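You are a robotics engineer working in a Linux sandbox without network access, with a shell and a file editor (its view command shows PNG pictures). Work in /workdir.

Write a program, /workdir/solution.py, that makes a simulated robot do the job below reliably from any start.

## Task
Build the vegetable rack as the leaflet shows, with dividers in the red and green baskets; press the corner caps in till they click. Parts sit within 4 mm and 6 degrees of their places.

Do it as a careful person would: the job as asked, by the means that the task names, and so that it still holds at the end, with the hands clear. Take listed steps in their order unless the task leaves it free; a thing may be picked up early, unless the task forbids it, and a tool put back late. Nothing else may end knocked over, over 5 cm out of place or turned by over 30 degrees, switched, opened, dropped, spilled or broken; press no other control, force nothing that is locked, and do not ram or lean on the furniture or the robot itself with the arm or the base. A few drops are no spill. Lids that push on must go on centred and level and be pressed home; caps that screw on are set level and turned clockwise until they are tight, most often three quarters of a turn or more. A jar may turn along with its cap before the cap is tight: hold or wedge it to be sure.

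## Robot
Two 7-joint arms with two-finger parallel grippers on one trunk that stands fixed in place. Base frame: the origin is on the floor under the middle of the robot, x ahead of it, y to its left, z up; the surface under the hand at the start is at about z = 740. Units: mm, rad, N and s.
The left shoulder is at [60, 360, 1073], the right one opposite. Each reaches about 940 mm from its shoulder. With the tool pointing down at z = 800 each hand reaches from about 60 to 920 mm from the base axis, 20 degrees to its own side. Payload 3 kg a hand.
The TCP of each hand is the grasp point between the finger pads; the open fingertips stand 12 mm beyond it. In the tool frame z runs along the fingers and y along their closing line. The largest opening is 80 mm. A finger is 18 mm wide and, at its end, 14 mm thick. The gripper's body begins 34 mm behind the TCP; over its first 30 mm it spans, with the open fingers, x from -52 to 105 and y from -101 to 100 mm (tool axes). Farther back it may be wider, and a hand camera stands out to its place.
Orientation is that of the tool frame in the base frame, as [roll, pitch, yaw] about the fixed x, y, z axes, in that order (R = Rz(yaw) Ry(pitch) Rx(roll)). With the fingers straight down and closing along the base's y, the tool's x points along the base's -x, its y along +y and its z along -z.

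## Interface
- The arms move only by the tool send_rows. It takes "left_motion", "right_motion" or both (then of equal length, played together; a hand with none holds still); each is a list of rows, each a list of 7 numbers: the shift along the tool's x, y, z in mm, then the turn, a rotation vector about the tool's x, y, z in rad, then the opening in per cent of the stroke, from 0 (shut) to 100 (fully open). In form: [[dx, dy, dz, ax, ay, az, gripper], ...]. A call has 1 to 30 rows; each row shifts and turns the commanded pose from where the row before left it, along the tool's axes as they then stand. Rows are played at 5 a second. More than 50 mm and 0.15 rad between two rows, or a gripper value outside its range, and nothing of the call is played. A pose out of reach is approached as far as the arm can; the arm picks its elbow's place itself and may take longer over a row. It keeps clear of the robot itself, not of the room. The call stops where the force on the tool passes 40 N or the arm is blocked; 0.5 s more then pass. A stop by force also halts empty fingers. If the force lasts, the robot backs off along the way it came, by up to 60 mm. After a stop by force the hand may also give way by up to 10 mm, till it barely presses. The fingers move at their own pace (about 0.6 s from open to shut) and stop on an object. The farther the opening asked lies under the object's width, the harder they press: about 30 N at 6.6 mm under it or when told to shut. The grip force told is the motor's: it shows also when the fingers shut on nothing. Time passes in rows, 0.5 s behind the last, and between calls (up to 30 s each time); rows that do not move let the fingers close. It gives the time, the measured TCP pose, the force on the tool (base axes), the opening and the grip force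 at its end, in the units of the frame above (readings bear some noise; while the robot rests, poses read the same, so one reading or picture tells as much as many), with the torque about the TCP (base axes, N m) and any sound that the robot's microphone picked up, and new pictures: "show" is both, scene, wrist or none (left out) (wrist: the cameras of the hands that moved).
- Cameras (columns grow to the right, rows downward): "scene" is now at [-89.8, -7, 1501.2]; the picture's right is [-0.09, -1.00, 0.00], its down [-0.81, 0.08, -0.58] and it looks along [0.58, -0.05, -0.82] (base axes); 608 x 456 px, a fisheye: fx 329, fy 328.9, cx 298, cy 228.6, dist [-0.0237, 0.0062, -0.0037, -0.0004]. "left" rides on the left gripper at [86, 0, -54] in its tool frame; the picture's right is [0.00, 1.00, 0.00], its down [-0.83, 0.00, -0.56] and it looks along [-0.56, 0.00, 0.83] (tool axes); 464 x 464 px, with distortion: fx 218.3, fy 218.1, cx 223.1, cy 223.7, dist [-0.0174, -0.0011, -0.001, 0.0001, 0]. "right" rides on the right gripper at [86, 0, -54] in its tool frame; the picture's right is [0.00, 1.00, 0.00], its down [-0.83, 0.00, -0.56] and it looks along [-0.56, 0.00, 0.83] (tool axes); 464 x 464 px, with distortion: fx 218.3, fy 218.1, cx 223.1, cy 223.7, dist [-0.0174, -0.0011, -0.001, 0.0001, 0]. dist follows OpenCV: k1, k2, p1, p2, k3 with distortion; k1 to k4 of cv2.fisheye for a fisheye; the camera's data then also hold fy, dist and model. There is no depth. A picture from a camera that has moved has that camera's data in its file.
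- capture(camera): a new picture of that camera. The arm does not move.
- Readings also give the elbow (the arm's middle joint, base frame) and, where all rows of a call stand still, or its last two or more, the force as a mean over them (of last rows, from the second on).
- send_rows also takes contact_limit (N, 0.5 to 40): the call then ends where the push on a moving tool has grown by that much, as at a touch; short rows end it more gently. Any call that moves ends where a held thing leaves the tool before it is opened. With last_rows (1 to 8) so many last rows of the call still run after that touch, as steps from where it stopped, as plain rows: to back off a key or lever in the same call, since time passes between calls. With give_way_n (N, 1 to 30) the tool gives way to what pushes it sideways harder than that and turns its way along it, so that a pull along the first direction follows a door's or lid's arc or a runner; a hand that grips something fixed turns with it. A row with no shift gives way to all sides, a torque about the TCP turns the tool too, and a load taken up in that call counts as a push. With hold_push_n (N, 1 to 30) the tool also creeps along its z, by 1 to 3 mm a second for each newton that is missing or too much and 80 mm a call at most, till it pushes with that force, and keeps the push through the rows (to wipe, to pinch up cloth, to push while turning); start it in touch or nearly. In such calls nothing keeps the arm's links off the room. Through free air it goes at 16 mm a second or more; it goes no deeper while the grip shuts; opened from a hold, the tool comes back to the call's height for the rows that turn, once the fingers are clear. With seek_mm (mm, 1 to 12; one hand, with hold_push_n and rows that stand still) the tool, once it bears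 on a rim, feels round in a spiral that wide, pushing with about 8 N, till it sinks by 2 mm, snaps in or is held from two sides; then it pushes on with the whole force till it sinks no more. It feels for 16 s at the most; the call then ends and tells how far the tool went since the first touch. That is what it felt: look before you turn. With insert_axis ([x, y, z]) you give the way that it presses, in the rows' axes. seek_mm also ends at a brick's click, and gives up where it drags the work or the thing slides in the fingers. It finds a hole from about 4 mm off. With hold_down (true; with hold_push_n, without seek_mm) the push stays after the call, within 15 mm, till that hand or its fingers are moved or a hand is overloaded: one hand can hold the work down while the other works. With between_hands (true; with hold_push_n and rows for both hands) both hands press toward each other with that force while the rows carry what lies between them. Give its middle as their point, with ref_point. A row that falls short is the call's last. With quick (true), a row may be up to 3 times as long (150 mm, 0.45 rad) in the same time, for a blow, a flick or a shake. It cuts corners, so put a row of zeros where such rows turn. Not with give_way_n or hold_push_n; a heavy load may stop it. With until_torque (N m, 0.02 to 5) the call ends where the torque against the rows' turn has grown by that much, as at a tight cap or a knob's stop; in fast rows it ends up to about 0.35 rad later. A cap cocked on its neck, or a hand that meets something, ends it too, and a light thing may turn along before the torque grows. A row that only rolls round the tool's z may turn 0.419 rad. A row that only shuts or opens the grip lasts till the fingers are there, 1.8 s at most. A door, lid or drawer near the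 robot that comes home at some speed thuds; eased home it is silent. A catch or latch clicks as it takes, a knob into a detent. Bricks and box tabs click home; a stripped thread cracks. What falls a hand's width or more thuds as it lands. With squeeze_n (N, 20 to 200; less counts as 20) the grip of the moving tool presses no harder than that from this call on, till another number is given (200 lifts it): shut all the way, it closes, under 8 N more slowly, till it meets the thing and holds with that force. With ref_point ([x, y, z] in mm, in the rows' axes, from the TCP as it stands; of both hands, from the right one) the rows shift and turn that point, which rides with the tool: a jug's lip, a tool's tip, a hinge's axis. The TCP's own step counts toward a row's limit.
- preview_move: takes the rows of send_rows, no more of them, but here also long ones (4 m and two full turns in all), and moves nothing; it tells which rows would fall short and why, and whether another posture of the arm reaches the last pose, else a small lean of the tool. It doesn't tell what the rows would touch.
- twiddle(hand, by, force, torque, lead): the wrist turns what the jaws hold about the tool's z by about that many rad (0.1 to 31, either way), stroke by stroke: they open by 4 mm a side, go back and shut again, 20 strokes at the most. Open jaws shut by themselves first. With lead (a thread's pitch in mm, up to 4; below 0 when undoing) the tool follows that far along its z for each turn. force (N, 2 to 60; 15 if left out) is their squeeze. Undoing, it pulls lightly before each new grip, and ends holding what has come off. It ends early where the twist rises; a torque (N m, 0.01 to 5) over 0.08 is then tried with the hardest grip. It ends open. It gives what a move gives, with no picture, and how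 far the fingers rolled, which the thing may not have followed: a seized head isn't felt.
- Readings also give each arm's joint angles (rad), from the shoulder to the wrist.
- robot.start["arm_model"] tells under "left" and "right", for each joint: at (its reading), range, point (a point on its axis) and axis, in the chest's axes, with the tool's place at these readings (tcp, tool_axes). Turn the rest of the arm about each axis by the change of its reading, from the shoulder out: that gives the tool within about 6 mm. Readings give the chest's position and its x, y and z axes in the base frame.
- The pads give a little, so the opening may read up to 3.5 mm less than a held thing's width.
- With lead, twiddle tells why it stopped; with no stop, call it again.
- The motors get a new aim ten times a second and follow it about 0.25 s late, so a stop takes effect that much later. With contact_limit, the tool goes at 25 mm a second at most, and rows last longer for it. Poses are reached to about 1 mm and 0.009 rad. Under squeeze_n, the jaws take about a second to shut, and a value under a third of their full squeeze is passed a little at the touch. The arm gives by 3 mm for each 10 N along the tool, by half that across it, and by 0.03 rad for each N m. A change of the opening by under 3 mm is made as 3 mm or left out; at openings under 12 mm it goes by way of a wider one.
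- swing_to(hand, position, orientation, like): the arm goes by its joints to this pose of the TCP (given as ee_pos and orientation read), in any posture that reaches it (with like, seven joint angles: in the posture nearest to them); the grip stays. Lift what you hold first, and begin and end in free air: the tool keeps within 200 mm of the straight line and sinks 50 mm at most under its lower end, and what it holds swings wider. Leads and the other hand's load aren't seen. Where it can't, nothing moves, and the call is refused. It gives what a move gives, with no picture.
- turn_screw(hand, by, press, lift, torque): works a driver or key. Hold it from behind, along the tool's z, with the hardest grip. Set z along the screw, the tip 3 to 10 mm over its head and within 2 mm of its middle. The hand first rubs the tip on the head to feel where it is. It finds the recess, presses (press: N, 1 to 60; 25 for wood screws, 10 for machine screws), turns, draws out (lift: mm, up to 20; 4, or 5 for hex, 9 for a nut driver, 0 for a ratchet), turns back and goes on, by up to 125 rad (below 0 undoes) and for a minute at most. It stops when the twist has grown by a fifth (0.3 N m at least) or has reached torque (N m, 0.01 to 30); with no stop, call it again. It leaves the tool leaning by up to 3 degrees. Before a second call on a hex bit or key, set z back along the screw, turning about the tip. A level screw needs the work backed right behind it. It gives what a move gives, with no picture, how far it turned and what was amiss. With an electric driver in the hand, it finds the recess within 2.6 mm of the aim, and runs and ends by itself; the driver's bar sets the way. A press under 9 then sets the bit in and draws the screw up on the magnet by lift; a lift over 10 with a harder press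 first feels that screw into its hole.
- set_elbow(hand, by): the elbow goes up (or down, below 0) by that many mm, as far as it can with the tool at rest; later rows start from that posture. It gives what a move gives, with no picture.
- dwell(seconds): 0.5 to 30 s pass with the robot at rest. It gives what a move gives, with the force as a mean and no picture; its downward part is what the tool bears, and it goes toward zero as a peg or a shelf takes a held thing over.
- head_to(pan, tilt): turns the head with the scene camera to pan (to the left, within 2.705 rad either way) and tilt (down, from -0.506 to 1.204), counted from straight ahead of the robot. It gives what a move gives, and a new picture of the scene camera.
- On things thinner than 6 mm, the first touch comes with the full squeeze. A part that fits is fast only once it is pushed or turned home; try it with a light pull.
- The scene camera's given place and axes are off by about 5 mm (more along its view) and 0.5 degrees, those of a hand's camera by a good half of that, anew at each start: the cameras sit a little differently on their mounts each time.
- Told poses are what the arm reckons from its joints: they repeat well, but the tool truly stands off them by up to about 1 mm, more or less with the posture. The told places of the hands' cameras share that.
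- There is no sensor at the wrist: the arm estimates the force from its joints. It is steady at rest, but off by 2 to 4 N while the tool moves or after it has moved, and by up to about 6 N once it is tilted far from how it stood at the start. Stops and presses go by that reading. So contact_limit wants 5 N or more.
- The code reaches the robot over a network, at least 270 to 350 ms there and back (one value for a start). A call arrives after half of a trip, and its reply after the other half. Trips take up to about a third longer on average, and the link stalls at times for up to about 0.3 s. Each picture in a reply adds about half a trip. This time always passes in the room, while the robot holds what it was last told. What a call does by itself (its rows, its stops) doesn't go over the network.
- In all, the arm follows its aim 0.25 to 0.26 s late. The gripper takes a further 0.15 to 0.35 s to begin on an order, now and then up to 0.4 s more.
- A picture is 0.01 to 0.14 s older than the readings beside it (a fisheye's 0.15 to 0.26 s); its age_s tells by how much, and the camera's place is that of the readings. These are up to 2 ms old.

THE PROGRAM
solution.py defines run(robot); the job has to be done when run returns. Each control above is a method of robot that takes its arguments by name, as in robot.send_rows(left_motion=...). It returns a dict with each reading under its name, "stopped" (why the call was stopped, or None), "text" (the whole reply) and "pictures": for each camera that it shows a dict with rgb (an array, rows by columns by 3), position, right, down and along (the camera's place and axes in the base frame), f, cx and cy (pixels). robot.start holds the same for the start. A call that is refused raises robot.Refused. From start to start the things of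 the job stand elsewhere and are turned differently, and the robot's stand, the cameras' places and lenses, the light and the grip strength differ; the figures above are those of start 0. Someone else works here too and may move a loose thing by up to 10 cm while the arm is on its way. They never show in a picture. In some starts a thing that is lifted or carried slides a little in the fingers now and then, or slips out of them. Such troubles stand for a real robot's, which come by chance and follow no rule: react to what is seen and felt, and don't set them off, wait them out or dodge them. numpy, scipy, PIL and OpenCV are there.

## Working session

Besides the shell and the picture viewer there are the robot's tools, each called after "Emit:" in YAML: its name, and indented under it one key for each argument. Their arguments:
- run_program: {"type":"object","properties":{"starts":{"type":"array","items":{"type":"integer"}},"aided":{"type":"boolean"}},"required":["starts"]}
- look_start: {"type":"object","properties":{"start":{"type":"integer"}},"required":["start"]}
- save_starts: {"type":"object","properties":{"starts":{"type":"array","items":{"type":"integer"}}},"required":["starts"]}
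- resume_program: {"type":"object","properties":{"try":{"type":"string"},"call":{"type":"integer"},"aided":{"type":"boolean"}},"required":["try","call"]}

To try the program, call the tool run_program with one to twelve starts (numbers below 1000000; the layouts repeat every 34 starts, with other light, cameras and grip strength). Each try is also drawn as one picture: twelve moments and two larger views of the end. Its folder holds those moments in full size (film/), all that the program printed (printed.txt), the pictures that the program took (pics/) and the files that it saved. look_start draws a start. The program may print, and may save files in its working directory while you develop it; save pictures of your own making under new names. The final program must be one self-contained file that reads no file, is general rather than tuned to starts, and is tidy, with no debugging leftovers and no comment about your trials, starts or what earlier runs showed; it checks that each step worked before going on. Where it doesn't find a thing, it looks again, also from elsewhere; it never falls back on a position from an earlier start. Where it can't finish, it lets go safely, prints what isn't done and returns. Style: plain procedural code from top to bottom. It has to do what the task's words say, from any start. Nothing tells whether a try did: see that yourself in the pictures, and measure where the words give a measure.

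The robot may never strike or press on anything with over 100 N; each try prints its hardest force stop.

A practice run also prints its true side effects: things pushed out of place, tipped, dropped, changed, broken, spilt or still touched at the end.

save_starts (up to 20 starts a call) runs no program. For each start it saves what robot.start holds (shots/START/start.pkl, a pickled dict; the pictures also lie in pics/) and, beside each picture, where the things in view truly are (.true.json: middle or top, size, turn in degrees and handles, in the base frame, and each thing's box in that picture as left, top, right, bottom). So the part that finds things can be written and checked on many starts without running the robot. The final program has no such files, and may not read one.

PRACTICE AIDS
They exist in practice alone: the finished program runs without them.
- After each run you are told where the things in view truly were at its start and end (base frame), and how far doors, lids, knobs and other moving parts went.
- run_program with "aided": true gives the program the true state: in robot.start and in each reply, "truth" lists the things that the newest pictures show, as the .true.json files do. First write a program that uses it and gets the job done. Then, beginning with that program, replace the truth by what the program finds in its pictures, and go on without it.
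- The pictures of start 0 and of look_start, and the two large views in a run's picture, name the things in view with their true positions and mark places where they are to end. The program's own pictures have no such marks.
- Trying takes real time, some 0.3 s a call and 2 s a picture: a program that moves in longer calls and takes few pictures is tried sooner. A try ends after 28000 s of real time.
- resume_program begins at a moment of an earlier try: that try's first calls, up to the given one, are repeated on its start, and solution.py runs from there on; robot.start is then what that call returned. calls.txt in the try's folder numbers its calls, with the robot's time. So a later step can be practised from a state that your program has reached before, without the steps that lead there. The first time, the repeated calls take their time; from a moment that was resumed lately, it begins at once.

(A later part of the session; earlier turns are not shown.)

Emit:
run_program:
  starts: [460,461,462,463,464,465,466,467,468,469]
  aided: true

```text
start 460: the program ran to its end; ended at 2882 s after 931 calls; force stops 0; side effects: none; picture: runs/060_start460/film.png
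truly, at the start (base frame, mm): yellow rack basket middle [566.0, 322.0, 777.0], turned -93.0 degrees; green rack basket middle [563.0, -372.0, 777.0], turned -135.0 degrees; rack post middle [385.0, 120.0, 800.0], turned -90.0 degrees; rack post middle [385.0, 185.0, 800.0], turned -90.0 degrees; rack post middle [315.0, 120.0, 800.0], turned -90.0 degrees; rack post middle [315.0, 185.0, 800.0], turned -90.0 degrees; rack post middle [385.0, -180.0, 800.0], turned -90.0 degrees; rack post middle [385.0, -245.0, 800.0], turned -90.0 degrees; rack post middle [315.0, -180.0, 800.0], turned -90.0 degrees; rack post middle [315.0, -245.0, 800.0], turned -90.0 degrees; basket divider middle [350.0, 45.0, 780.0], turned -90.0 degrees; basket divider middle [350.0, -5.0, 780.0], turned -90.0 degrees; basket divider middle [350.0, -55.0, 780.0], turned -90.0 degrees; basket divider middle [350.0, -105.0, 780.0], turned -90.0 degrees; corner cap middle [566.0, 152.0, 765.0], turned 118.0 degrees; corner cap middle [316.0, 295.0, 765.0], turned -96.0 degrees
truly, at the end (base frame, mm): yellow rack basket middle [520.0, -30.0, 895.0], turned -90.0 degrees; green rack basket middle [521.0, -30.0, 1005.0], turned -90.0 degrees; rack post middle [461.0, -133.0, 840.0], turned -123.0 degrees; rack post middle [462.0, 73.0, 840.0], turned -105.0 degrees; rack post middle [463.0, 73.0, 950.0], turned -94.0 degrees; rack post middle [579.0, 73.0, 950.0], turned -105.0 degrees; rack post middle [578.0, 73.0, 840.0], turned -76.0 degrees; rack post middle [462.0, -133.0, 950.0], turned -60.0 degrees; basket divider middle [520.0, 7.0, 1012.0], turned -90.0 degrees; basket divider middle [520.0, 7.0, 792.0], turned -90.0 degrees; basket divider middle [520.0, -66.0, 792.0], turned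 -90.0 degrees; basket divider middle [521.0, -66.0, 1012.0], turned -90.0 degrees; corner cap middle [463.0, 74.0, 1032.0], turned 45.0 degrees; corner cap middle [316.0, 295.0, 765.0], turned -96.0 degrees; corner cap middle [252.0, -173.0, 753.0], turned 142.0 degrees; corner cap middle [510.0, -18.0, 997.0], turned 31.0 degrees
Trying again, as own drop.
Trying again, as the post needs a new grip.
Trying again, as own drop.
Trying again, as the right arm stopped: stopped in row 7 (right hand): the held thing left the tool; the commanded pose is now the measured one.
Trying again, as the right arm stopped: stopped in row 15 (right hand): the held thing left the tool; the commanded pose is now the measured one.
Trying again, as the right arm stopped: stopped in row 1 (left hand): the held thing left the tool; the commanded pose is now the measured one.
Trying again, as the cap wasn't seen where it had been.
Trying again, as the cap wasn't seen where it had been.
Trying again, as the cap wasn't seen where it had been.
Trying again, as the cap wasn't seen where it had been.
Trying again, as the cap wasn't seen where it had been.
Trying again, as the cap wasn't seen where it had been.
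Trying again, as the cap wasn't seen where it had been.
Trying again, as the cap wasn't seen where it had been.
Trying again, as the cap wasn't seen where it had been.
Trying again, as the cap wasn't seen where it had been.
Trying again, as the cap wasn't seen where it had been.
Trying again, as the cap wasn't seen where it had been.
Trying again, as the cap wasn't seen where it had been.
Trying again, as the cap wasn't seen where it had been.
Trying again, as the cap wasn't seen where it had been.
Trying again, as the cap wasn't seen where it had been.
Trying again, as the cap wasn't seen where it had been.
Trying again, as the cap wasn't seen where it had been.
Trying again, as the cap wasn't seen where it had been.
Trying again, as the cap wasn't seen where it had been.
Trying again, as the cap wasn't seen where it had been.
Stopped, as a step keeps going wrong. Not done: caps on the green basket.

start 461: the program ran to its end; ended at 618 s after 243 calls; force stops 0; side effects: vrack post6 on the floor; picture: runs/060_start461/film.png
truly, at the start (base frame, mm): yellow rack basket middle [570.0, 245.0, 777.0], turned -90.0 degrees; green rack basket middle [562.0, -284.0, 777.0], turned 83.0 degrees; rack post middle [435.0, 120.0, 800.0], turned -90.0 degrees; rack post middle [435.0, 185.0, 800.0], turned -90.0 degrees; rack post middle [365.0, 120.0, 800.0], turned -90.0 degrees; rack post middle [365.0, 185.0, 800.0], turned -90.0 degrees; rack post middle [435.0, -180.0, 800.0], turned -90.0 degrees; rack post middle [435.0, -245.0, 800.0], turned -90.0 degrees; rack post middle [365.0, -180.0, 800.0], turned -90.0 degrees; rack post middle [365.0, -245.0, 800.0], turned -90.0 degrees; basket divider middle [400.0, 45.0, 780.0], turned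 -90.0 degrees; basket divider middle [400.0, -5.0, 780.0], turned -90.0 degrees; basket divider middle [400.0, -55.0, 780.0], turned -90.0 degrees; basket divider middle [400.0, -105.0, 780.0], turned -90.0 degrees; corner cap middle [353.0, 282.0, 765.0], turned 141.0 degrees; corner cap middle [465.0, 322.0, 765.0], turned 122.0 degrees
truly, at the end (base frame, mm): yellow rack basket middle [570.0, -29.0, 895.0], turned -90.0 degrees; green rack basket middle [562.0, -284.0, 777.0], turned 83.0 degrees; rack post middle [512.0, 73.0, 840.0], turned -90.0 degrees; rack post middle [628.0, 74.0, 840.0], turned -90.0 degrees; rack post middle [365.0, 120.0, 800.0], turned -90.0 degrees; rack post middle [511.0, 73.0, 950.0], turned -153.0 degrees; rack post middle [513.0, -133.0, 840.0], turned -93.0 degrees; rack post middle [365.0, -245.0, 800.0], turned -90.0 degrees; basket divider middle [400.0, 45.0, 780.0], turned -90.0 degrees; basket divider middle [400.0, -105.0, 780.0], turned -90.0 degrees; corner cap middle [353.0, 282.0, 765.0], turned 141.0 degrees; corner cap middle [465.0, 322.0, 765.0], turned 122.0 degrees; corner cap middle [293.0, -260.0, 753.0], turned 112.0 degrees; corner cap middle [334.0, -355.0, 765.0], turned 162.0 degrees; chai holder middle [430.0, 790.0, 749.0], turned -90.0 degrees
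Trying again, as own drop.
Trying again, as own drop.
Stopped, as a post can't be found. Not done: posts on the yellow basket, green basket on the yellow basket, dividers on the green basket, caps on the green basket.

start 462: the program ran to its end; ended at 1248 s after 490 calls; force stops 0; side effects: vrack cap1 on the floor; picture: runs/060_start462/film.png
truly, at the start (base frame, mm): yellow rack basket middle [554.0, 350.0, 777.0], turned 98.0 degrees; green rack basket middle [611.0, -319.0, 777.0], turned 48.0 degrees; rack post middle [435.0, 170.0, 800.0], turned -90.0 degrees; rack post middle [435.0, 235.0, 800.0], turned -90.0 degrees; rack post middle [365.0, 170.0, 800.0], turned -90.0 degrees; rack post middle [365.0, 235.0, 800.0], turned -90.0 degrees; rack post middle [435.0, -130.0, 800.0], turned -90.0 degrees; rack post middle [435.0, -195.0, 800.0], turned -90.0 degrees; rack post middle [365.0, -130.0, 800.0], turned -90.0 degrees; rack post middle [365.0, -195.0, 800.0], turned -90.0 degrees; basket divider middle [400.0, 95.0, 780.0], turned -90.0 degrees; basket divider middle [400.0, 45.0, 780.0], turned -90.0 degrees; basket divider middle [400.0, -5.0, 780.0], turned -90.0 degrees; basket divider middle [400.0, -55.0, 780.0], turned -90.0 degrees; corner cap middle [334.0, 285.0, 765.0], turned 159.0 degrees; corner cap middle [305.0, 338.0, 751.0], turned -54.0 degrees
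truly, at the end (base frame, mm): yellow rack basket middle [571.0, 20.0, 895.0], turned 90.0 degrees; green rack basket middle [572.0, 20.0, 1005.0], turned 90.0 degrees; rack post middle [513.0, 123.0, 840.0], turned -90.0 degrees; rack post middle [514.0, 123.0, 950.0], turned 67.0 degrees; rack post middle [513.0, -83.0, 840.0], turned -75.0 degrees; rack post middle [513.0, -83.0, 950.0], turned -90.0 degrees; basket divider middle [571.0, 56.0, 1012.0], turned -90.0 degrees; basket divider middle [571.0, -15.0, 1012.0], turned -90.0 degrees; corner cap middle [514.0, 123.0, 1032.0], turned 40.0 degrees; corner cap middle [513.0, -83.0, 1032.0], turned 112.0 degrees; corner cap middle [629.0, -83.0, 1032.0], turned -31.0 degrees; chai holder middle [430.0, 840.0, 749.0], turned -90.0 degrees
Trying again, as own drop.
Trying again, as own drop.
Trying again, as the left arm stopped: stopped in row 4 (left hand): the held thing left the tool; the commanded pose is now the measured one.
Trying again, as own drop.
Stopped, as a cap can't be found. Not done: caps on the green basket.

start 463: the program ran to its end; ended at 3090 s after 961 calls; force stops 0; side effects: none; picture: runs/060_start463/film.png
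truly, at the start (base frame, mm): yellow rack basket middle [638.0, 276.0, 777.0], turned 81.0 degrees; green rack basket middle [642.0, -444.0, 777.0], turned 4.0 degrees; rack post middle [485.0, 70.0, 800.0], turned -90.0 degrees; rack post middle [485.0, 135.0, 800.0], turned -90.0 degrees; rack post middle [415.0, 70.0, 800.0], turned -90.0 degrees; rack post middle [415.0, 135.0, 800.0], turned -90.0 degrees; rack post middle [485.0, -230.0, 800.0], turned -90.0 degrees; rack post middle [485.0, -295.0, 800.0], turned -90.0 degrees; rack post middle [415.0, -230.0, 800.0], turned -90.0 degrees; rack post middle [415.0, -295.0, 800.0], turned -90.0 degrees; basket divider middle [450.0, -5.0, 780.0], turned -90.0 degrees; basket divider middle [450.0, -55.0, 780.0], turned -90.0 degrees; basket divider middle [450.0, -105.0, 780.0], turned -90.0 degrees; basket divider middle [450.0, -155.0, 780.0], turned -90.0 degrees; corner cap middle [453.0, 251.0, 765.0], turned 14.0 degrees; corner cap middle [357.0, 194.0, 753.0], turned 116.0 degrees
truly, at the end (base frame, mm): yellow rack basket middle [621.0, -81.0, 895.0], turned 90.0 degrees; green rack basket middle [621.0, -81.0, 1005.0], turned 90.0 degrees; rack post middle [562.0, 22.0, 840.0], turned -90.0 degrees; rack post middle [563.0, 22.0, 950.0], turned -104.0 degrees; rack post middle [562.0, -184.0, 840.0], turned 160.0 degrees; rack post middle [563.0, -184.0, 950.0], turned -89.0 degrees; basket divider middle [622.0, -45.0, 1012.0], turned -90.0 degrees; basket divider middle [620.0, -44.0, 792.0], turned -90.0 degrees; basket divider middle [620.0, -117.0, 792.0], turned -90.0 degrees; basket divider middle [622.0, -117.0, 1012.0], turned 90.0 degrees; corner cap middle [453.0, 251.0, 765.0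], turned 14.0 degrees; corner cap middle [357.0, 194.0, 753.0], turned 116.0 degrees; corner cap middle [422.0, -467.0, 765.0], turned 58.0 degrees; corner cap middle [529.0, -74.0, 765.0], turned -151.0 degrees; chai holder middle [480.0, 740.0, 749.0], turned -90.0 degrees
Trying again, as the left arm stopped: stopped in row 11 (left hand): the held thing left the tool; the commanded pose is now the measured one.
Trying again, as the right arm stopped: stopped in row 7 (right hand): the held thing left the tool; the commanded pose is now the measured one.
Trying again, as the post needs a new grip.
Trying again, as own drop.
Trying again, as own drop.
Trying again, as the right arm stopped: stopped in row 4 (right hand): the held thing left the tool; the commanded pose is now the measured one.
Trying again, as the cap needs a new grip.
Trying again, as the cap needs a new grip.
Trying again, as the cap needs a new grip.
Trying again, as the cap needs a new grip.
Trying again, as the cap needs a new grip.
Trying again, as the cap needs a new grip.
Trying again, as the cap needs a new grip.
Trying again, as the cap needs a new grip.
Trying again, as the cap needs a new grip.
Trying again, as the cap needs a new grip.
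Trying again, as the cap needs a new grip.
Trying again, as the cap needs a new grip.
Trying again, as the cap needs a new grip.
Trying again, as the cap needs a new grip.
Trying again, as the cap needs a new grip.
Trying again, as the cap needs a new grip.
Trying again, as the cap needs a new grip.
Trying again, as the cap needs a new grip.
Trying again, as the cap needs a new grip.
Trying again, as the cap needs a new grip.
Trying again, as the cap needs a new grip.
Trying again, as the cap needs a new grip.
Trying again, as the cap needs a new grip.
Trying again, as the cap needs a new grip.
Stopped, as a step keeps going wrong. Not done: caps on the green basket.

start 464: the program ran to its end; ended at 1264 s after 480 calls; force stops 0; side effects: none; picture: runs/060_start464/film.png
truly, at the start (base frame, mm): yellow rack basket middle [508.0, 291.0, 777.0], turned -6.0 degrees; green rack basket middle [544.0, -428.0, 777.0], turned 67.0 degrees; rack post middle [385.0, 70.0, 800.0], turned -90.0 degrees; rack post middle [385.0, 135.0, 800.0], turned -90.0 degrees; rack post middle [315.0, 70.0, 800.0], turned -90.0 degrees; rack post middle [315.0, 135.0, 800.0], turned -90.0 degrees; rack post middle [385.0, -230.0, 800.0], turned -90.0 degrees; rack post middle [385.0, -295.0, 800.0], turned -90.0 degrees; rack post middle [315.0, -230.0, 800.0], turned -90.0 degrees; rack post middle [315.0, -295.0, 800.0], turned -90.0 degrees; basket divider middle [350.0, -5.0, 780.0], turned -90.0 degrees; basket divider middle [350.0, -55.0, 780.0], turned -90.0 degrees; basket divider middle [350.0, -105.0, 780.0], turned -90.0 degrees; basket divider middle [350.0, -155.0, 780.0], turned -90.0 degrees; corner cap middle [353.0, 175.0, 765.0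], turned -4.0 degrees; corner cap middle [255.0, -112.0, 753.0], turned 158.0 degrees
truly, at the end (base frame, mm): yellow rack basket middle [521.0, -80.0, 895.0], turned -90.0 degrees; green rack basket middle [521.0, -79.0, 1005.0], turned 90.0 degrees; rack post middle [463.0, 23.0, 840.0], turned -105.0 degrees; rack post middle [578.0, 23.0, 840.0], turned -90.0 degrees; rack post middle [462.0, 23.0, 950.0], turned -168.0 degrees; rack post middle [462.0, -183.0, 840.0], turned -90.0 degrees; rack post middle [463.0, -182.0, 950.0], turned -90.0 degrees; basket divider middle [521.0, -43.0, 1012.0], turned -89.0 degrees; basket divider middle [521.0, -116.0, 792.0], turned -90.0 degrees; basket divider middle [521.0, -115.0, 1012.0], turned -90.0 degrees; corner cap middle [463.0, 24.0, 1032.0], turned -37.0 degrees; corner cap middle [463.0, -182.0, 1032.0], turned 113.0 degrees; corner cap middle [579.0, -182.0, 1032.0], turned 152.0 degrees; corner cap middle [579.0, 24.0, 1032.0], turned -6.0 degrees; chai holder middle [380.0, 740.0, 749.0], turned -90.0 degrees; enamel tumbler middle [545.0, 635.0, 778.0], turned -90.0 degrees
Trying again, as own drop.
Trying again, as own drop.
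Trying again, as the post needs a new grip.
Trying again, as the post needs a new grip.
Trying again, as own drop.
Trying again, as the cap needs a new grip.
The rack is built; 4 clicks were heard.

start 465: the program ran to its end; ended at 911 s after 366 calls; force stops 0; side effects: none; picture: runs/060_start465/film.png
truly, at the start (base frame, mm): yellow rack basket middle [570.0, 245.0, 777.0], turned -90.0 degrees; green rack basket middle [632.0, -257.0, 777.0], turned 174.0 degrees; rack post middle [435.0, 120.0, 800.0], turned -90.0 degrees; rack post middle [435.0, 185.0, 800.0], turned -90.0 degrees; rack post middle [365.0, 120.0, 800.0], turned -90.0 degrees; rack post middle [365.0, 185.0, 800.0], turned -90.0 degrees; rack post middle [435.0, -180.0, 800.0], turned -90.0 degrees; rack post middle [435.0, -245.0, 800.0], turned -90.0 degrees; rack post middle [365.0, -180.0, 800.0], turned -90.0 degrees; rack post middle [365.0, -245.0, 800.0], turned -90.0 degrees; basket divider middle [400.0, 45.0, 780.0], turned -90.0 degrees; basket divider middle [400.0, -5.0, 780.0], turned -90.0 degrees; basket divider middle [400.0, -55.0, 780.0], turned -90.0 degrees; basket divider middle [400.0, -105.0, 780.0], turned -90.0 degrees; corner cap middle [469.0, 310.0, 765.0], turned 44.0 degrees; corner cap middle [350.0, 296.0, 765.0], turned -147.0 degrees
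truly, at the end (base frame, mm): yellow rack basket middle [571.0, -30.0, 895.0], turned -90.0 degrees; green rack basket middle [571.0, -30.0, 1005.0], turned -90.0 degrees; rack post middle [512.0, 73.0, 840.0], turned -89.0 degrees; rack post middle [512.0, 72.0, 950.0], turned 49.0 degrees; rack post middle [629.0, 73.0, 950.0], turned -74.0 degrees; rack post middle [628.0, 73.0, 840.0], turned -75.0 degrees; rack post middle [513.0, -134.0, 840.0], turned -90.0 degrees; rack post middle [514.0, -134.0, 950.0], turned -104.0 degrees; basket divider middle [572.0, 6.0, 1012.0], turned -90.0 degrees; basket divider middle [570.0, 7.0, 792.0], turned -90.0 degrees; basket divider middle [570.0, -66.0, 792.0], turned -89.0 degrees; basket divider middle [572.0, -67.0, 1012.0], turned -90.0 degrees; corner cap middle [513.0, 72.0, 1032.0], turned -42.0 degrees; corner cap middle [629.0, 73.0, 1032.0], turned -162.0 degrees; corner cap middle [630.0, -133.0, 1032.0], turned 75.0 degrees; corner cap middle [514.0, -134.0, 1032.0], turned -162.0 degrees
Trying again, as own drop.
Trying again, as own drop.
Trying again, as own drop.
The rack is built; 4 clicks were heard.

start 466: the program ran to its end; ended at 1074 s after 429 calls; force stops 0; side effects: none; picture: runs/060_start466/film.png
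truly, at the start (base frame, mm): yellow rack basket middle [620.0, 345.0, 777.0], turned -90.0 degrees; green rack basket middle [688.0, -265.0, 777.0], turned 179.0 degrees; rack post middle [485.0, 220.0, 800.0], turned -90.0 degrees; rack post middle [485.0, 285.0, 800.0], turned -90.0 degrees; rack post middle [415.0, 220.0, 800.0], turned -90.0 degrees; rack post middle [415.0, 285.0, 800.0], turned -90.0 degrees; rack post middle [485.0, -80.0, 800.0], turned -90.0 degrees; rack post middle [485.0, -145.0, 800.0], turned -90.0 degrees; rack post middle [415.0, -80.0, 800.0], turned -90.0 degrees; rack post middle [415.0, -145.0, 800.0], turned -90.0 degrees; basket divider middle [450.0, 145.0, 780.0], turned -90.0 degrees; basket divider middle [450.0, 95.0, 780.0], turned -90.0 degrees; basket divider middle [450.0, 45.0, 780.0], turned -90.0 degrees; basket divider middle [450.0, -5.0, 780.0], turned -90.0 degrees; corner cap middle [452.0, 394.0, 765.0], turned -90.0 degrees; corner cap middle [390.0, 380.0, 765.0], turned 2.0 degrees
truly, at the end (base frame, mm): yellow rack basket middle [621.0, 70.0, 895.0], turned -90.0 degrees; green rack basket middle [622.0, 70.0, 1005.0], turned -90.0 degrees; rack post middle [563.0, 173.0, 840.0], turned -90.0 degrees; rack post middle [679.0, 173.0, 840.0], turned -29.0 degrees; rack post middle [564.0, 173.0, 950.0], turned -90.0 degrees; rack post middle [563.0, -33.0, 840.0], turned -76.0 degrees; rack post middle [563.0, -33.0, 950.0], turned -90.0 degrees; rack post middle [680.0, 173.0, 950.0], turned -45.0 degrees; basket divider middle [622.0, 106.0, 1012.0], turned -90.0 degrees; basket divider middle [621.0, 105.0, 792.0], turned -90.0 degrees; basket divider middle [621.0, 33.0, 792.0], turned -90.0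 degrees; basket divider middle [621.0, 34.0, 1012.0], turned -90.0 degrees; corner cap middle [564.0, 173.0, 1032.0], turned 150.0 degrees; corner cap middle [680.0, 173.0, 1032.0], turned 11.0 degrees; corner cap middle [564.0, -33.0, 1032.0], turned 17.0 degrees; corner cap middle [680.0, -33.0, 1032.0], turned -125.0 degrees
Trying again, as own drop.
Trying again, as own drop.
Trying again, as the post needs a new grip.
Trying again, as the left arm stopped: out of reach.
Trying again, as the left arm stopped: out of reach.
Trying again, as own drop.
The rack is built; 4 clicks were heard.

start 467: the program ran to its end; ended at 1118 s after 448 calls; force stops 0; side effects: none; picture: runs/060_start467/film.png
truly, at the start (base frame, mm): yellow rack basket middle [570.0, 245.0, 777.0], turned -90.0 degrees; green rack basket middle [577.0, -336.0, 777.0], turned 101.0 degrees; rack post middle [435.0, 120.0, 800.0], turned -90.0 degrees; rack post middle [435.0, 185.0, 800.0], turned -90.0 degrees; rack post middle [365.0, 120.0, 800.0], turned -90.0 degrees; rack post middle [365.0, 185.0, 800.0], turned -90.0 degrees; rack post middle [435.0, -180.0, 800.0], turned -90.0 degrees; rack post middle [435.0, -245.0, 800.0], turned -90.0 degrees; rack post middle [365.0, -180.0, 800.0], turned -90.0 degrees; rack post middle [365.0, -245.0, 800.0], turned -90.0 degrees; basket divider middle [400.0, 45.0, 780.0], turned -90.0 degrees; basket divider middle [400.0, -5.0, 780.0], turned -90.0 degrees; basket divider middle [400.0, -55.0, 780.0], turned -90.0 degrees; basket divider middle [400.0, -105.0, 780.0], turned -90.0 degrees; corner cap middle [367.0, 348.0, 765.0], turned -170.0 degrees; corner cap middle [304.0, 207.0, 751.0], turned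 -92.0 degrees
truly, at the end (base frame, mm): yellow rack basket middle [572.0, -30.0, 895.0], turned -90.0 degrees; green rack basket middle [573.0, -30.0, 1005.0], turned 90.0 degrees; rack post middle [513.0, 73.0, 840.0], turned -97.0 degrees; rack post middle [629.0, 73.0, 840.0], turned -91.0 degrees; rack post middle [630.0, 73.0, 950.0], turned -76.0 degrees; rack post middle [514.0, 73.0, 950.0], turned -90.0 degrees; rack post middle [513.0, -133.0, 840.0], turned -89.0 degrees; rack post middle [514.0, -133.0, 950.0], turned -104.0 degrees; basket divider middle [573.0, 6.0, 1012.0], turned -90.0 degrees; basket divider middle [571.0, -67.0, 792.0], turned -90.0 degrees; basket divider middle [574.0, -66.0, 1012.0], turned -90.0 degrees; corner cap middle [631.0, 73.0, 1032.0], turned 145.0 degrees; corner cap middle [515.0, -133.0, 1032.0], turned -153.0 degrees; corner cap middle [515.0, 73.0, 1032.0], turned -80.0 degrees; corner cap middle [631.0, -133.0, 1032.0], turned -179.0 degrees; chai holder middle [430.0, 790.0, 749.0], turned -90.0 degrees
Trying again, as own drop.
Trying again, as own drop.
Trying again, as the right arm stopped: stopped in row 9 (right hand): the held thing left the tool; the commanded pose is now the measured one.
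Trying again, as own drop.
The rack is built; 4 clicks were heard.

start 468: the program ran to its end; ended at 882 s after 370 calls; force stops 0; side effects: none; picture: runs/060_start468/film.png
truly, at the start (base frame, mm): yellow rack basket middle [514.0, 208.0, 777.0], turned -100.0 degrees; green rack basket middle [556.0, -357.0, 777.0], turned 146.0 degrees; rack post middle [385.0, 70.0, 800.0], turned -90.0 degrees; rack post middle [385.0, 135.0, 800.0], turned -90.0 degrees; rack post middle [315.0, 70.0, 800.0], turned -90.0 degrees; rack post middle [315.0, 135.0, 800.0], turned -90.0 degrees; rack post middle [385.0, -230.0, 800.0], turned -90.0 degrees; rack post middle [385.0, -295.0, 800.0], turned -90.0 degrees; rack post middle [315.0, -230.0, 800.0], turned -90.0 degrees; rack post middle [315.0, -295.0, 800.0], turned -90.0 degrees; basket divider middle [350.0, -5.0, 780.0], turned -90.0 degrees; basket divider middle [350.0, -55.0, 780.0], turned -90.0 degrees; basket divider middle [350.0, -105.0, 780.0], turned -90.0 degrees; basket divider middle [350.0, -155.0, 780.0], turned -90.0 degrees; corner cap middle [250.0, 185.0, 753.0], turned 58.0 degrees; corner cap middle [281.0, 29.0, 765.0], turned -88.0 degrees
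truly, at the end (base frame, mm): yellow rack basket middle [521.0, -81.0, 895.0], turned -90.0 degrees; green rack basket middle [521.0, -81.0, 1005.0], turned -90.0 degrees; rack post middle [462.0, 22.0, 840.0], turned -105.0 degrees; rack post middle [463.0, 22.0, 950.0], turned 114.0 degrees; rack post middle [463.0, -184.0, 840.0], turned -90.0 degrees; rack post middle [464.0, -184.0, 950.0], turned -75.0 degrees; basket divider middle [521.0, -45.0, 1012.0], turned -90.0 degrees; basket divider middle [521.0, -117.0, 792.0], turned -90.0 degrees; basket divider middle [522.0, -117.0, 1012.0], turned -90.0 degrees; corner cap middle [579.0, 22.0, 1032.0], turned 89.0 degrees; corner cap middle [463.0, 22.0, 1032.0], turned -117.0 degrees; corner cap middle [463.0, -184.0, 1032.0], turned -15.0 degrees; corner cap middle [579.0, -184.0, 1032.0], turned -99.0 degrees; chai holder middle [380.0, 740.0, 749.0], turned -90.0 degrees; enamel tumbler middle [545.0, 635.0, 778.0], turned -90.0 degrees; enamel tumbler middle [545.0, 730.0, 778.0], turned -90.0 degrees
Trying again, as own drop.
Trying again, as own drop.
Trying again, as the post needs a new grip.
Trying again, as own drop.
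The rack is built; 4 clicks were heard.

start 469: the program ran to its end; ended at 914 s after 365 calls; force stops 0; side effects: none; picture: runs/060_start469/film.png
truly, at the start (base frame, mm): yellow rack basket middle [727.0, 338.0, 777.0], turned -107.0 degrees; green rack basket middle [739.0, -234.0, 777.0], turned -99.0 degrees; rack post middle [585.0, 170.0, 800.0], turned -90.0 degrees; rack post middle [585.0, 235.0, 800.0], turned -90.0 degrees; rack post middle [515.0, 170.0, 800.0], turned -90.0 degrees; rack post middle [515.0, 235.0, 800.0], turned -90.0 degrees; rack post middle [585.0, -130.0, 800.0], turned -90.0 degrees; rack post middle [585.0, -195.0, 800.0], turned -90.0 degrees; rack post middle [515.0, -130.0, 800.0], turned -90.0 degrees; rack post middle [515.0, -195.0, 800.0], turned -90.0 degrees; basket divider middle [550.0, 95.0, 780.0], turned -90.0 degrees; basket divider middle [550.0, 45.0, 780.0], turned -90.0 degrees; basket divider middle [550.0, -5.0, 780.0], turned -90.0 degrees; basket divider middle [550.0, -55.0, 780.0], turned -90.0 degrees; corner cap middle [538.0, 304.0, 765.0], turned -124.0 degrees; corner cap middle [530.0, 128.0, 765.0], turned -103.0 degrees
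truly, at the end (base frame, mm): yellow rack basket middle [721.0, 20.0, 895.0], turned -90.0 degrees; green rack basket middle [722.0, 21.0, 1005.0], turned -90.0 degrees; rack post middle [664.0, 124.0, 840.0], turned -91.0 degrees; rack post middle [665.0, 124.0, 950.0], turned -90.0 degrees; rack post middle [780.0, 123.0, 950.0], turned -91.0 degrees; rack post middle [663.0, -83.0, 840.0], turned -103.0 degrees; rack post middle [663.0, -82.0, 950.0], turned -91.0 degrees; rack post middle [779.0, -83.0, 950.0], turned -76.0 degrees; basket divider middle [722.0, 57.0, 1012.0], turned -90.0 degrees; basket divider middle [722.0, 57.0, 792.0], turned -90.0 degrees; basket divider middle [721.0, -15.0, 1012.0], turned -90.0 degrees; corner cap middle [781.0, 124.0, 1032.0], turned -169.0 degrees; corner cap middle [665.0, 124.0, 1032.0], turned 2.0 degrees; corner cap middle [779.0, -82.0, 1032.0], turned 154.0 degrees; corner cap middle [663.0, -82.0, 1032.0], turned 89.0 degrees
Trying again, as own drop.
Trying again, as own drop.
Trying again, as own drop.
The rack is built; 4 clicks were heard.
```

```bash
cd /workdir/dev; cp old/final058.py ../solution.py; cd ../runs; for d in 060_start*; do echo "== $d"; grep -E "own drop [a-z]|NOTE sweep|NOTE found|40 N \(the" $d/log.txt | sed 's/ q \[[^]]*\]//; s/| err.*//; s/NOTE //' | tr -s ' ' | cut -c1-95; done
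```

```text
== 060_start460
own drop post 2 6 [ 479.6 -152.2 1001.3]
found post 0.86 [ 462.91 -172.8 763.09] -0.0 
own drop post 5 1 [316.5 119.8 887.9]
found post 0.83 [315.6 120.22 800.18] 1.0 
found cap 0.81 [ 360.44 -390.84 763.43] 1.0 
found cap 0.85 [ 423.94 -298. 766.78] -1.0 
found cap 0.75 [509.86 -18.38 999.13] -1.0 
found cap 0.73 [509.9 -18.77 998.98] -1.0 
found cap 0.74 [509.99 -18.35 999.19] -1.0 
found cap 0.75 [509.91 -18.05 999.04] -1.0 
found cap 0.72 [510.21 -18.1 998.95] -1.0 
found cap 0.74 [509.99 -18.44 999.2 ] -1.0 
found cap 0.75 [509.9 -18.34 999.13] -1.0 
found cap 0.75 [510.2 -18.13 999. ] -1.0 
found cap 0.73 [509.86 -18.33 999.22] -1.0 
found cap 0.74 [509.86 -18.4 998.99] -1.0 
found cap 0.72 [510.04 -18.57 999.03] -1.0 
found cap 0.75 [509.84 -18.47 999.13] -1.0 
found cap 0.75 [509.97 -18.68 999.22] -1.0 
found cap 0.73 [510.06 -18.17 999.12] -1.0 
found cap 0.72 [510.32 -18.45 999.05] -1.0 
found cap 0.73 [509.97 -18.32 999.26] -1.0 
found cap 0.73 [509.76 -18.5 999.28] -1.0 
found cap 0.74 [510.14 -18.18 999.02] -1.0 
found cap 0.75 [509.91 -18.35 999.16] -1.0 
found cap 0.7 [510.19 -18.14 998.98] -1.0 
found cap 0.7 [510.19 -18.28 999.12] -1.0 
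found cap 0.72 [510.31 -17.95 998.98] -1.0 
== 060_start461
own drop post 0 3 [ 454.6 -166.7 922.9]
found post 0.84 [ 434.97 -178.27 800.01] 1.0 
own drop post 5 7 [458.3 116.6 954.3]
found post 0.83 [484.33 145.68 763.05] -0.0 
== 060_start462
found cap 0.7 [306.51 337.27 750.13] 0.47 
own drop post 0 9 [597.5 57.2 933.2]
found post 0.73 [564.98 5.87 811.94] 1.0 
own drop post 5 1 [435.2 235.1 888. ]
found post 0.82 [435.23 234.98 799.94] 1.0 
found post 0.84 [460.21 273.5 767.97] 0.18 
own drop cap 1 4 [315. 323.8 873.3]
== 060_start463
found cap 0.71 [510.63 -74.81 766.91] -1.0 
found post 0.9 [ 565.84 -255.94 762.88] 0.0 
own drop post 4 8 [ 577.7 -195.3 1001.3]
found post 0.87 [ 530.3 -201.46 799.88] 1.0 
own drop post 6 3 [496. 120.5 923.6]
found post 0.8 [484.26 135.38 800.08] 1.0 
found post 0.83 [ 415. -295.06 799.99] 1.0 
sweep right [-100. 0. 0.] [510.63 -74.81 780.41] [ 0.46 0. -0.89]
found cap 0.71 [497.84 -73.85 757.53] 0.96 
sweep right [30. 0. 0.] [453.16 -80.85 756.69] [ 0.31 0. -0.95]
found cap 0.83 [528.4 -75.35 766.73] -1.0 
sweep right [-17.32 -10. 0. ] [525.4 -70.15 780.23] [ 0.46 0. -0.89]
found cap 0.81 [528.47 -75.41 766.74] -1.0 
sweep right [-17.32 -10. 0. ] [525.47 -70.22 780.24] [ 0.46 0. -0.89]
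found cap 0.83 [528.26 -75.59 766.74] -1.0 
sweep right [-17.32 -10. 0. ] [525.26 -70.39 780.24] [ 0.46 0. -0.89]
found cap 0.82 [526.67 -74.9 766.85] -1.0 
sweep right [-48.3 -12.94 0. ] [525.12 -69.1 780.35] [ 0.46 0. -0.89]
found cap 0.82 [529.31 -73.85 766.76] -1.0 
sweep right [ -0. -100. 0.] [523.31 -73.85 780.26] [ 0.46 0. -0.89]
found cap 0.82 [529.34 -74.04 766.64] -1.0 
sweep right [ -0. -100. 0.] [523.34 -74.04 780.14] [ 0.46 0. -0.89]
found cap 0.83 [529.44 -73.88 766.71] -1.0 
sweep right [ -0. -100. 0.] [523.44 -73.88 780.21] [ 0.46 0. -0.89]
found cap 0.83 [529.3 -74. 766.56] -1.0 
sweep right [ -0. -100. 0.] [523.3 -74. 780.06] [ 0.46 0. -0.89]
found cap 0.82 [529.42 -73.89 766.71] -1.0 
sweep right [ -0. -100. 0.] [523.42 -73.89 780.21] [ 0.46 0. -0.89]
found cap 0.81 [529.2 -74. 766.75] -1.0 
sweep right [ -0. -100. 0.] [523.2 -74. 780.25] [ 0.46 0. -0.89]
found cap 0.82 [529.14 -74.02 766.55] -1.0 
sweep right [ -0. -100. 0.] [523.14 -74.02 780.05] [ 0.46 0. -0.89]
found cap 0.82 [529.34 -74.04 766.59] -1.0 
sweep right [ -0. -100. 0.] [523.34 -74.04 780.09] [ 0.46 0. -0.89]
found cap 0.83 [529.43 -74.04 766.79] -1.0 
sweep right [ -0. -100. 0.] [523.43 -74.04 780.29] [ 0.46 0. -0.89]
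found cap 0.82 [529.42 -74.01 766.58] -1.0 
sweep right [ -0. -100. 0.] [523.42 -74.01 780.08] [ 0.46 0. -0.89]
found cap 0.83 [529.39 -73.96 766.75] -1.0 
sweep right [-48.3 -12.94 0. ] [527.83 -68.16 780.25] [ 0.46 0. -0.89]
found cap 0.83 [528.91 -73.85 766.7 ] -1.0 
sweep right [ 0. 100. 0.] [522.91 -73.85 780.2 ] [ 0.46 0. -0.89]
found cap 0.82 [528.99 -73.6 766.9 ] -1.0 
sweep right [ 0. 100. 0.] [522.99 -73.6 780.4 ] [ 0.46 0. -0.89]
found cap 0.81 [529.06 -73.83 766.74] -1.0 
sweep right [ -0. -100. 0.] [523.06 -73.83 780.24] [ 0.46 0. -0.89]
found cap 0.82 [528.94 -73.85 766.74] -1.0 
sweep right [ 0. 100. 0.] [522.94 -73.85 780.24] [ 0.46 0. -0.89]
found cap 0.8 [528.85 -74.31 766.93] -1.0 
sweep right [ 0. 100. 0.] [522.85 -74.31 780.44] [ 0.46 0. -0.89]
found cap 0.81 [528.65 -73.9 766.8 ] -1.0 
sweep right [-17.32 -10. 0. ] [525.65 -68.71 780.3 ] [ 0.46 0. -0.89]
found cap 0.8 [529.02 -73.91 766.72] -1.0 
sweep right [ -0. -100. 0.] [523.02 -73.91 780.22] [ 0.46 0. -0.89]
found cap 0.83 [529.14 -73.74 766.8 ] -1.0 
== 060_start464
own drop post 4 5 [367.5 47.4 923.3]
found post 0.88 [370.96 15.98 762.83] -0.0 
own drop post 5 13 [ 503.3 -79.4 1032.2]
found post 0.81 [523.18 -35.26 884.84] -0.0 
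sweep left [-51.96 30. 0. ] [343.37 20.7 775.33] [ 0.22 -0.22 -0.95]
found post 0.88 [370.29 22.68 763.19] -0.0 
sweep left [-96.59 25.88 0. ] [370.29 22.68 775.7 ] [ 0.22 -0.22 -0.95]
found post 0.89 [328.44 32.48 762.89] -0.0 
own drop cap 3 3 [ 295.3 -442.9 882. ]
found cap 0.67 [ 286.33 -473.78 767.73] -0.55 
== 060_start465
own drop post 2 4 [473.3 96.9 923.7]
found post 0.85 [434.85 121.18 800.16] 1.0 
own drop post 4 4 [490.9 154.9 922.4]
found post 0.85 [395.67 210.2 768.91] -0.2 
own drop cap 0 6 [ 446.3 -282.9 881.8]
found cap 0.83 [ 437.47 -294.12 763.74] 1.0 
== 060_start466
own drop post 5 4 [468.9 264.9 923.6]
found post 0.78 [403.44 288.93 803.91] -0.95 
own drop post 6 9 [ 527.8 243.4 1018. ]
found post 0.84 [474.82 243.77 762.88] 0.0 
found post 0.86 [474.69 243.83 763.28] 0.0 
found post 0.85 [474.84 244.18 762.94] -0.0 
own drop cap 1 9 [516.5 322.8 968.3]
found cap 0.79 [502.18 333.82 763.95] 1.0 
== 060_start467
found cap 0.5 [305.66 206.26 750.3 ] 0.47 
own drop post 2 3 [453.7 107.5 923.2]
found post 0.82 [434.68 119.89 800.04] 1.0 
own drop post 3 5 [493. 83.7 922.2]
found post 0.83 [474.83 96.1 799.86] 1.0 
found green 0.8 [ 609.08 -297.16 802.18] 1.0 
own drop cap 1 6 [ 467.1 -254.6 920.7]
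found cap 0.86 [ 499.01 -385.68 766.89] -1.0 
== 060_start468
own drop post 1 4 [ 443.2 -268.6 923. ]
found post 0.83 [ 346. -312.41 767.87] -0.2 
own drop post 5 4 [350.7 55.3 923.2]
found post 0.85 [380.61 36. 763.21] -0.0 
own drop cap 2 6 [337.9 163.8 882.6]
found cap 0.8 [294.97 176.21 763.8 ] 1.0 
== 060_start469
own drop post 1 1 [ 584.7 -129. 887.7]
found post 0.81 [ 585.36 -130.59 800.1 ] 1.0 
own drop post 2 4 [ 623.8 -107.7 922.7]
found post 0.83 [ 584.51 -129.43 800.06] 1.0 
own drop cap 3 8 [ 617.7 -270.9 908.6]
found cap 0.82 [ 580.04 -297.53 764.02] 1.0 
```

```bash
cd /workdir; cmp solution.py dev/old/final058.py && echo final058 in place; cd runs; grep -nE "^PRE cap|^PLAN cap" 060_start460/log.txt | grep -v " inf " | tail -12 | cut -c1-220; echo; grep -A8 "NOTE sweep" 060_start463/log.txt | grep -E "NOTE sweep|^[0-9]+ r [0-9]+ (8|12) " | sed 's/ q \[[^]]*\]//' | cut -c1-170 | sed -n 1,26p
```

```text
final058 in place
1012:PLAN cap left 26.3 [509.97 -18.32 999.26] [ 500.    -30.29 1180.  ] [-0.87  0.   -0.   -0.86 -1.19 -1.02] [  0.   0. -14.]
1016:PRE cap 0.0 [0. 0. 0.] | err [ 46.97 -92.32 -34.24] tilt 0/0
1044:PLAN cap left 26.3 [509.76 -18.5  999.28] [ 500.    -30.23 1180.  ] [-0.87  0.   -0.   -0.86 -1.19 -1.02] [  0.   0. -14.]
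1048:PRE cap 0.0 [0. 0. 0.] | err [ 46.76 -92.5  -34.22] tilt 0/0
1076:PLAN cap left 26.3 [510.14 -18.18 999.02] [ 500.    -30.39 1180.  ] [-0.87  0.   -0.   -0.86 -1.19 -1.02] [  0.   0. -14.]
1080:PRE cap 0.0 [0. 0. 0.] | err [ 47.14 -92.18 -34.48] tilt 0/0
1108:PLAN cap left 26.3 [509.91 -18.35 999.16] [ 500.    -30.28 1180.  ] [-0.87  0.   -0.   -0.86 -1.19 -1.02] [  0.   0. -14.]
1112:PRE cap 0.0 [0. 0. 0.] | err [ 46.91 -92.35 -34.34] tilt 0/0
1140:PLAN cap left 26.3 [510.19 -18.14 998.98] [ 500.    -30.29 1180.  ] [-0.87  0.   -0.   -0.86 -1.19 -1.02] [  0.   0. -14.]
1144:PRE cap 0.0 [0. 0. 0.] | err [ 47.19 -92.14 -34.52] tilt 0/0
1172:PLAN cap left 26.3 [510.19 -18.28 999.12] [ 500.    -30.33 1180.  ] [-0.87  0.   -0.   -0.86 -1.19 -1.02] [  0.   0. -14.]
1176:PRE cap 0.0 [0. 0. 0.] | err [ 47.19 -92.28 -34.38] tilt 0/0

NOTE sweep right [-100.    0.    0.] [510.63 -74.81 780.41] [ 0.46  0.   -0.89]
360 r 12 8 t 915.3 [505.0, -73.7, 792.2] [-3.14, 0.48, -3.138] F [-2.5, 0.0, 2.7] w 0.0
361 r 30 12 t 922.1 [459.7, -73.9, 789.7] [-3.14, 0.48, -3.138] F [-2.7, 1.3, 1.0] w 0.0
362 r 30 12 t 929.0 [413.1, -73.6, 789.0] [-3.14, 0.48, -3.138] F [-2.2, -0.3, 1.1] w 0.0
363 r 4 12 t 930.7 [406.6, -74.0, 788.5] [-3.14, 0.48, -3.138] F [-1.7, 0.7, 2.0] w 0.0
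NOTE sweep right [30.  0.  0.] [453.16 -80.85 756.69] [ 0.31  0.   -0.95]
385 r 12 8 t 1000.1 [449.5, -80.8, 770.6] [-3.14, 0.318, -3.137] F [-1.6, -0.5, 0.7] w 0.0
386 r 30 12 t 1007.0 [495.5, -80.5, 771.4] [-3.14, 0.317, 3.138] F [-3.3, 0.4, 1.5] w 0.0
387 r 5 12 t 1009.0 [503.4, -81.1, 770.9] [-3.14, 0.317, 3.138] F [-2.5, 0.9, 0.8] w 0.0
NOTE sweep right [-17.32 -10.     0.  ] [525.4  -70.15 780.23] [ 0.46  0.   -0.89]
409 r 12 8 t 1088.7 [520.0, -69.6, 791.3] [-3.14, 0.485, 3.138] F [-3.7, 0.9, 3.2] w 0.0
410 r 14 12 t 1092.3 [503.2, -79.8, 790.9] [-3.138, 0.48, -3.138] F [-3.4, -0.2, 1.3] w 0.0
NOTE sweep right [-17.32 -10.     0.  ] [525.47 -70.22 780.24] [ 0.46  0.   -0.89]
432 r 12 8 t 1166.2 [520.1, -70.0, 791.4] [3.141, 0.478, -3.141] F [-2.9, 0.3, 2.1] w 0.0
433 r 14 12 t 1169.9 [502.5, -80.2, 790.6] [3.141, 0.478, 3.14] F [-2.4, 1.8, 1.1] w 0.0
NOTE sweep right [-17.32 -10.     0.  ] [525.26 -70.39 780.24] [ 0.46  0.   -0.89]
455 r 12 8 t 1245.9 [520.0, -70.4, 791.6] [3.14, 0.483, 3.14] F [-2.7, 1.1, 4.6] w 0.0
456 r 14 12 t 1249.7 [502.3, -80.7, 790.2] [-3.141, 0.483, 3.141] F [-2.5, 1.3, 1.8] w 0.0
NOTE sweep right [-48.3  -12.94   0.  ] [525.12 -69.1  780.35] [ 0.46  0.   -0.89]
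478 r 12 8 t 1324.8 [519.5, -69.0, 791.3] [-3.138, 0.483, 3.14] F [-1.7, -0.1, 5.1] w 0.0
479 r 30 12 t 1331.7 [476.5, -80.1, 791.2] [3.135, 0.473, -3.14] F [-1.8, 0.9, 1.7] w 0.0
480 r 3 12 t 1333.2 [471.5, -81.6, 791.0] [3.135, 0.473, -3.14] F [-1.9, 1.3, 1.5] w 0.0
NOTE sweep right [  -0. -100.    0.] [523.31 -73.85 780.26] [ 0.46  0.   -0.89]
502 r 12 8 t 1405.8 [517.9, -73.1, 792.2] [3.14, 0.477, 3.14] F [-2.8, 1.5, 1.4] w 0.0
503 r 30 12 t 1412.6 [518.0, -120.5, 791.1] [3.14, 0.477, 3.14] F [-2.9, 2.1, 1.5] w 0.0
504 r 30 12 t 1419.5 [518.2, -168.4, 791.0] [3.14, 0.477, 3.14] F [-2.7, 0.9, 1.3] w 0.0
```

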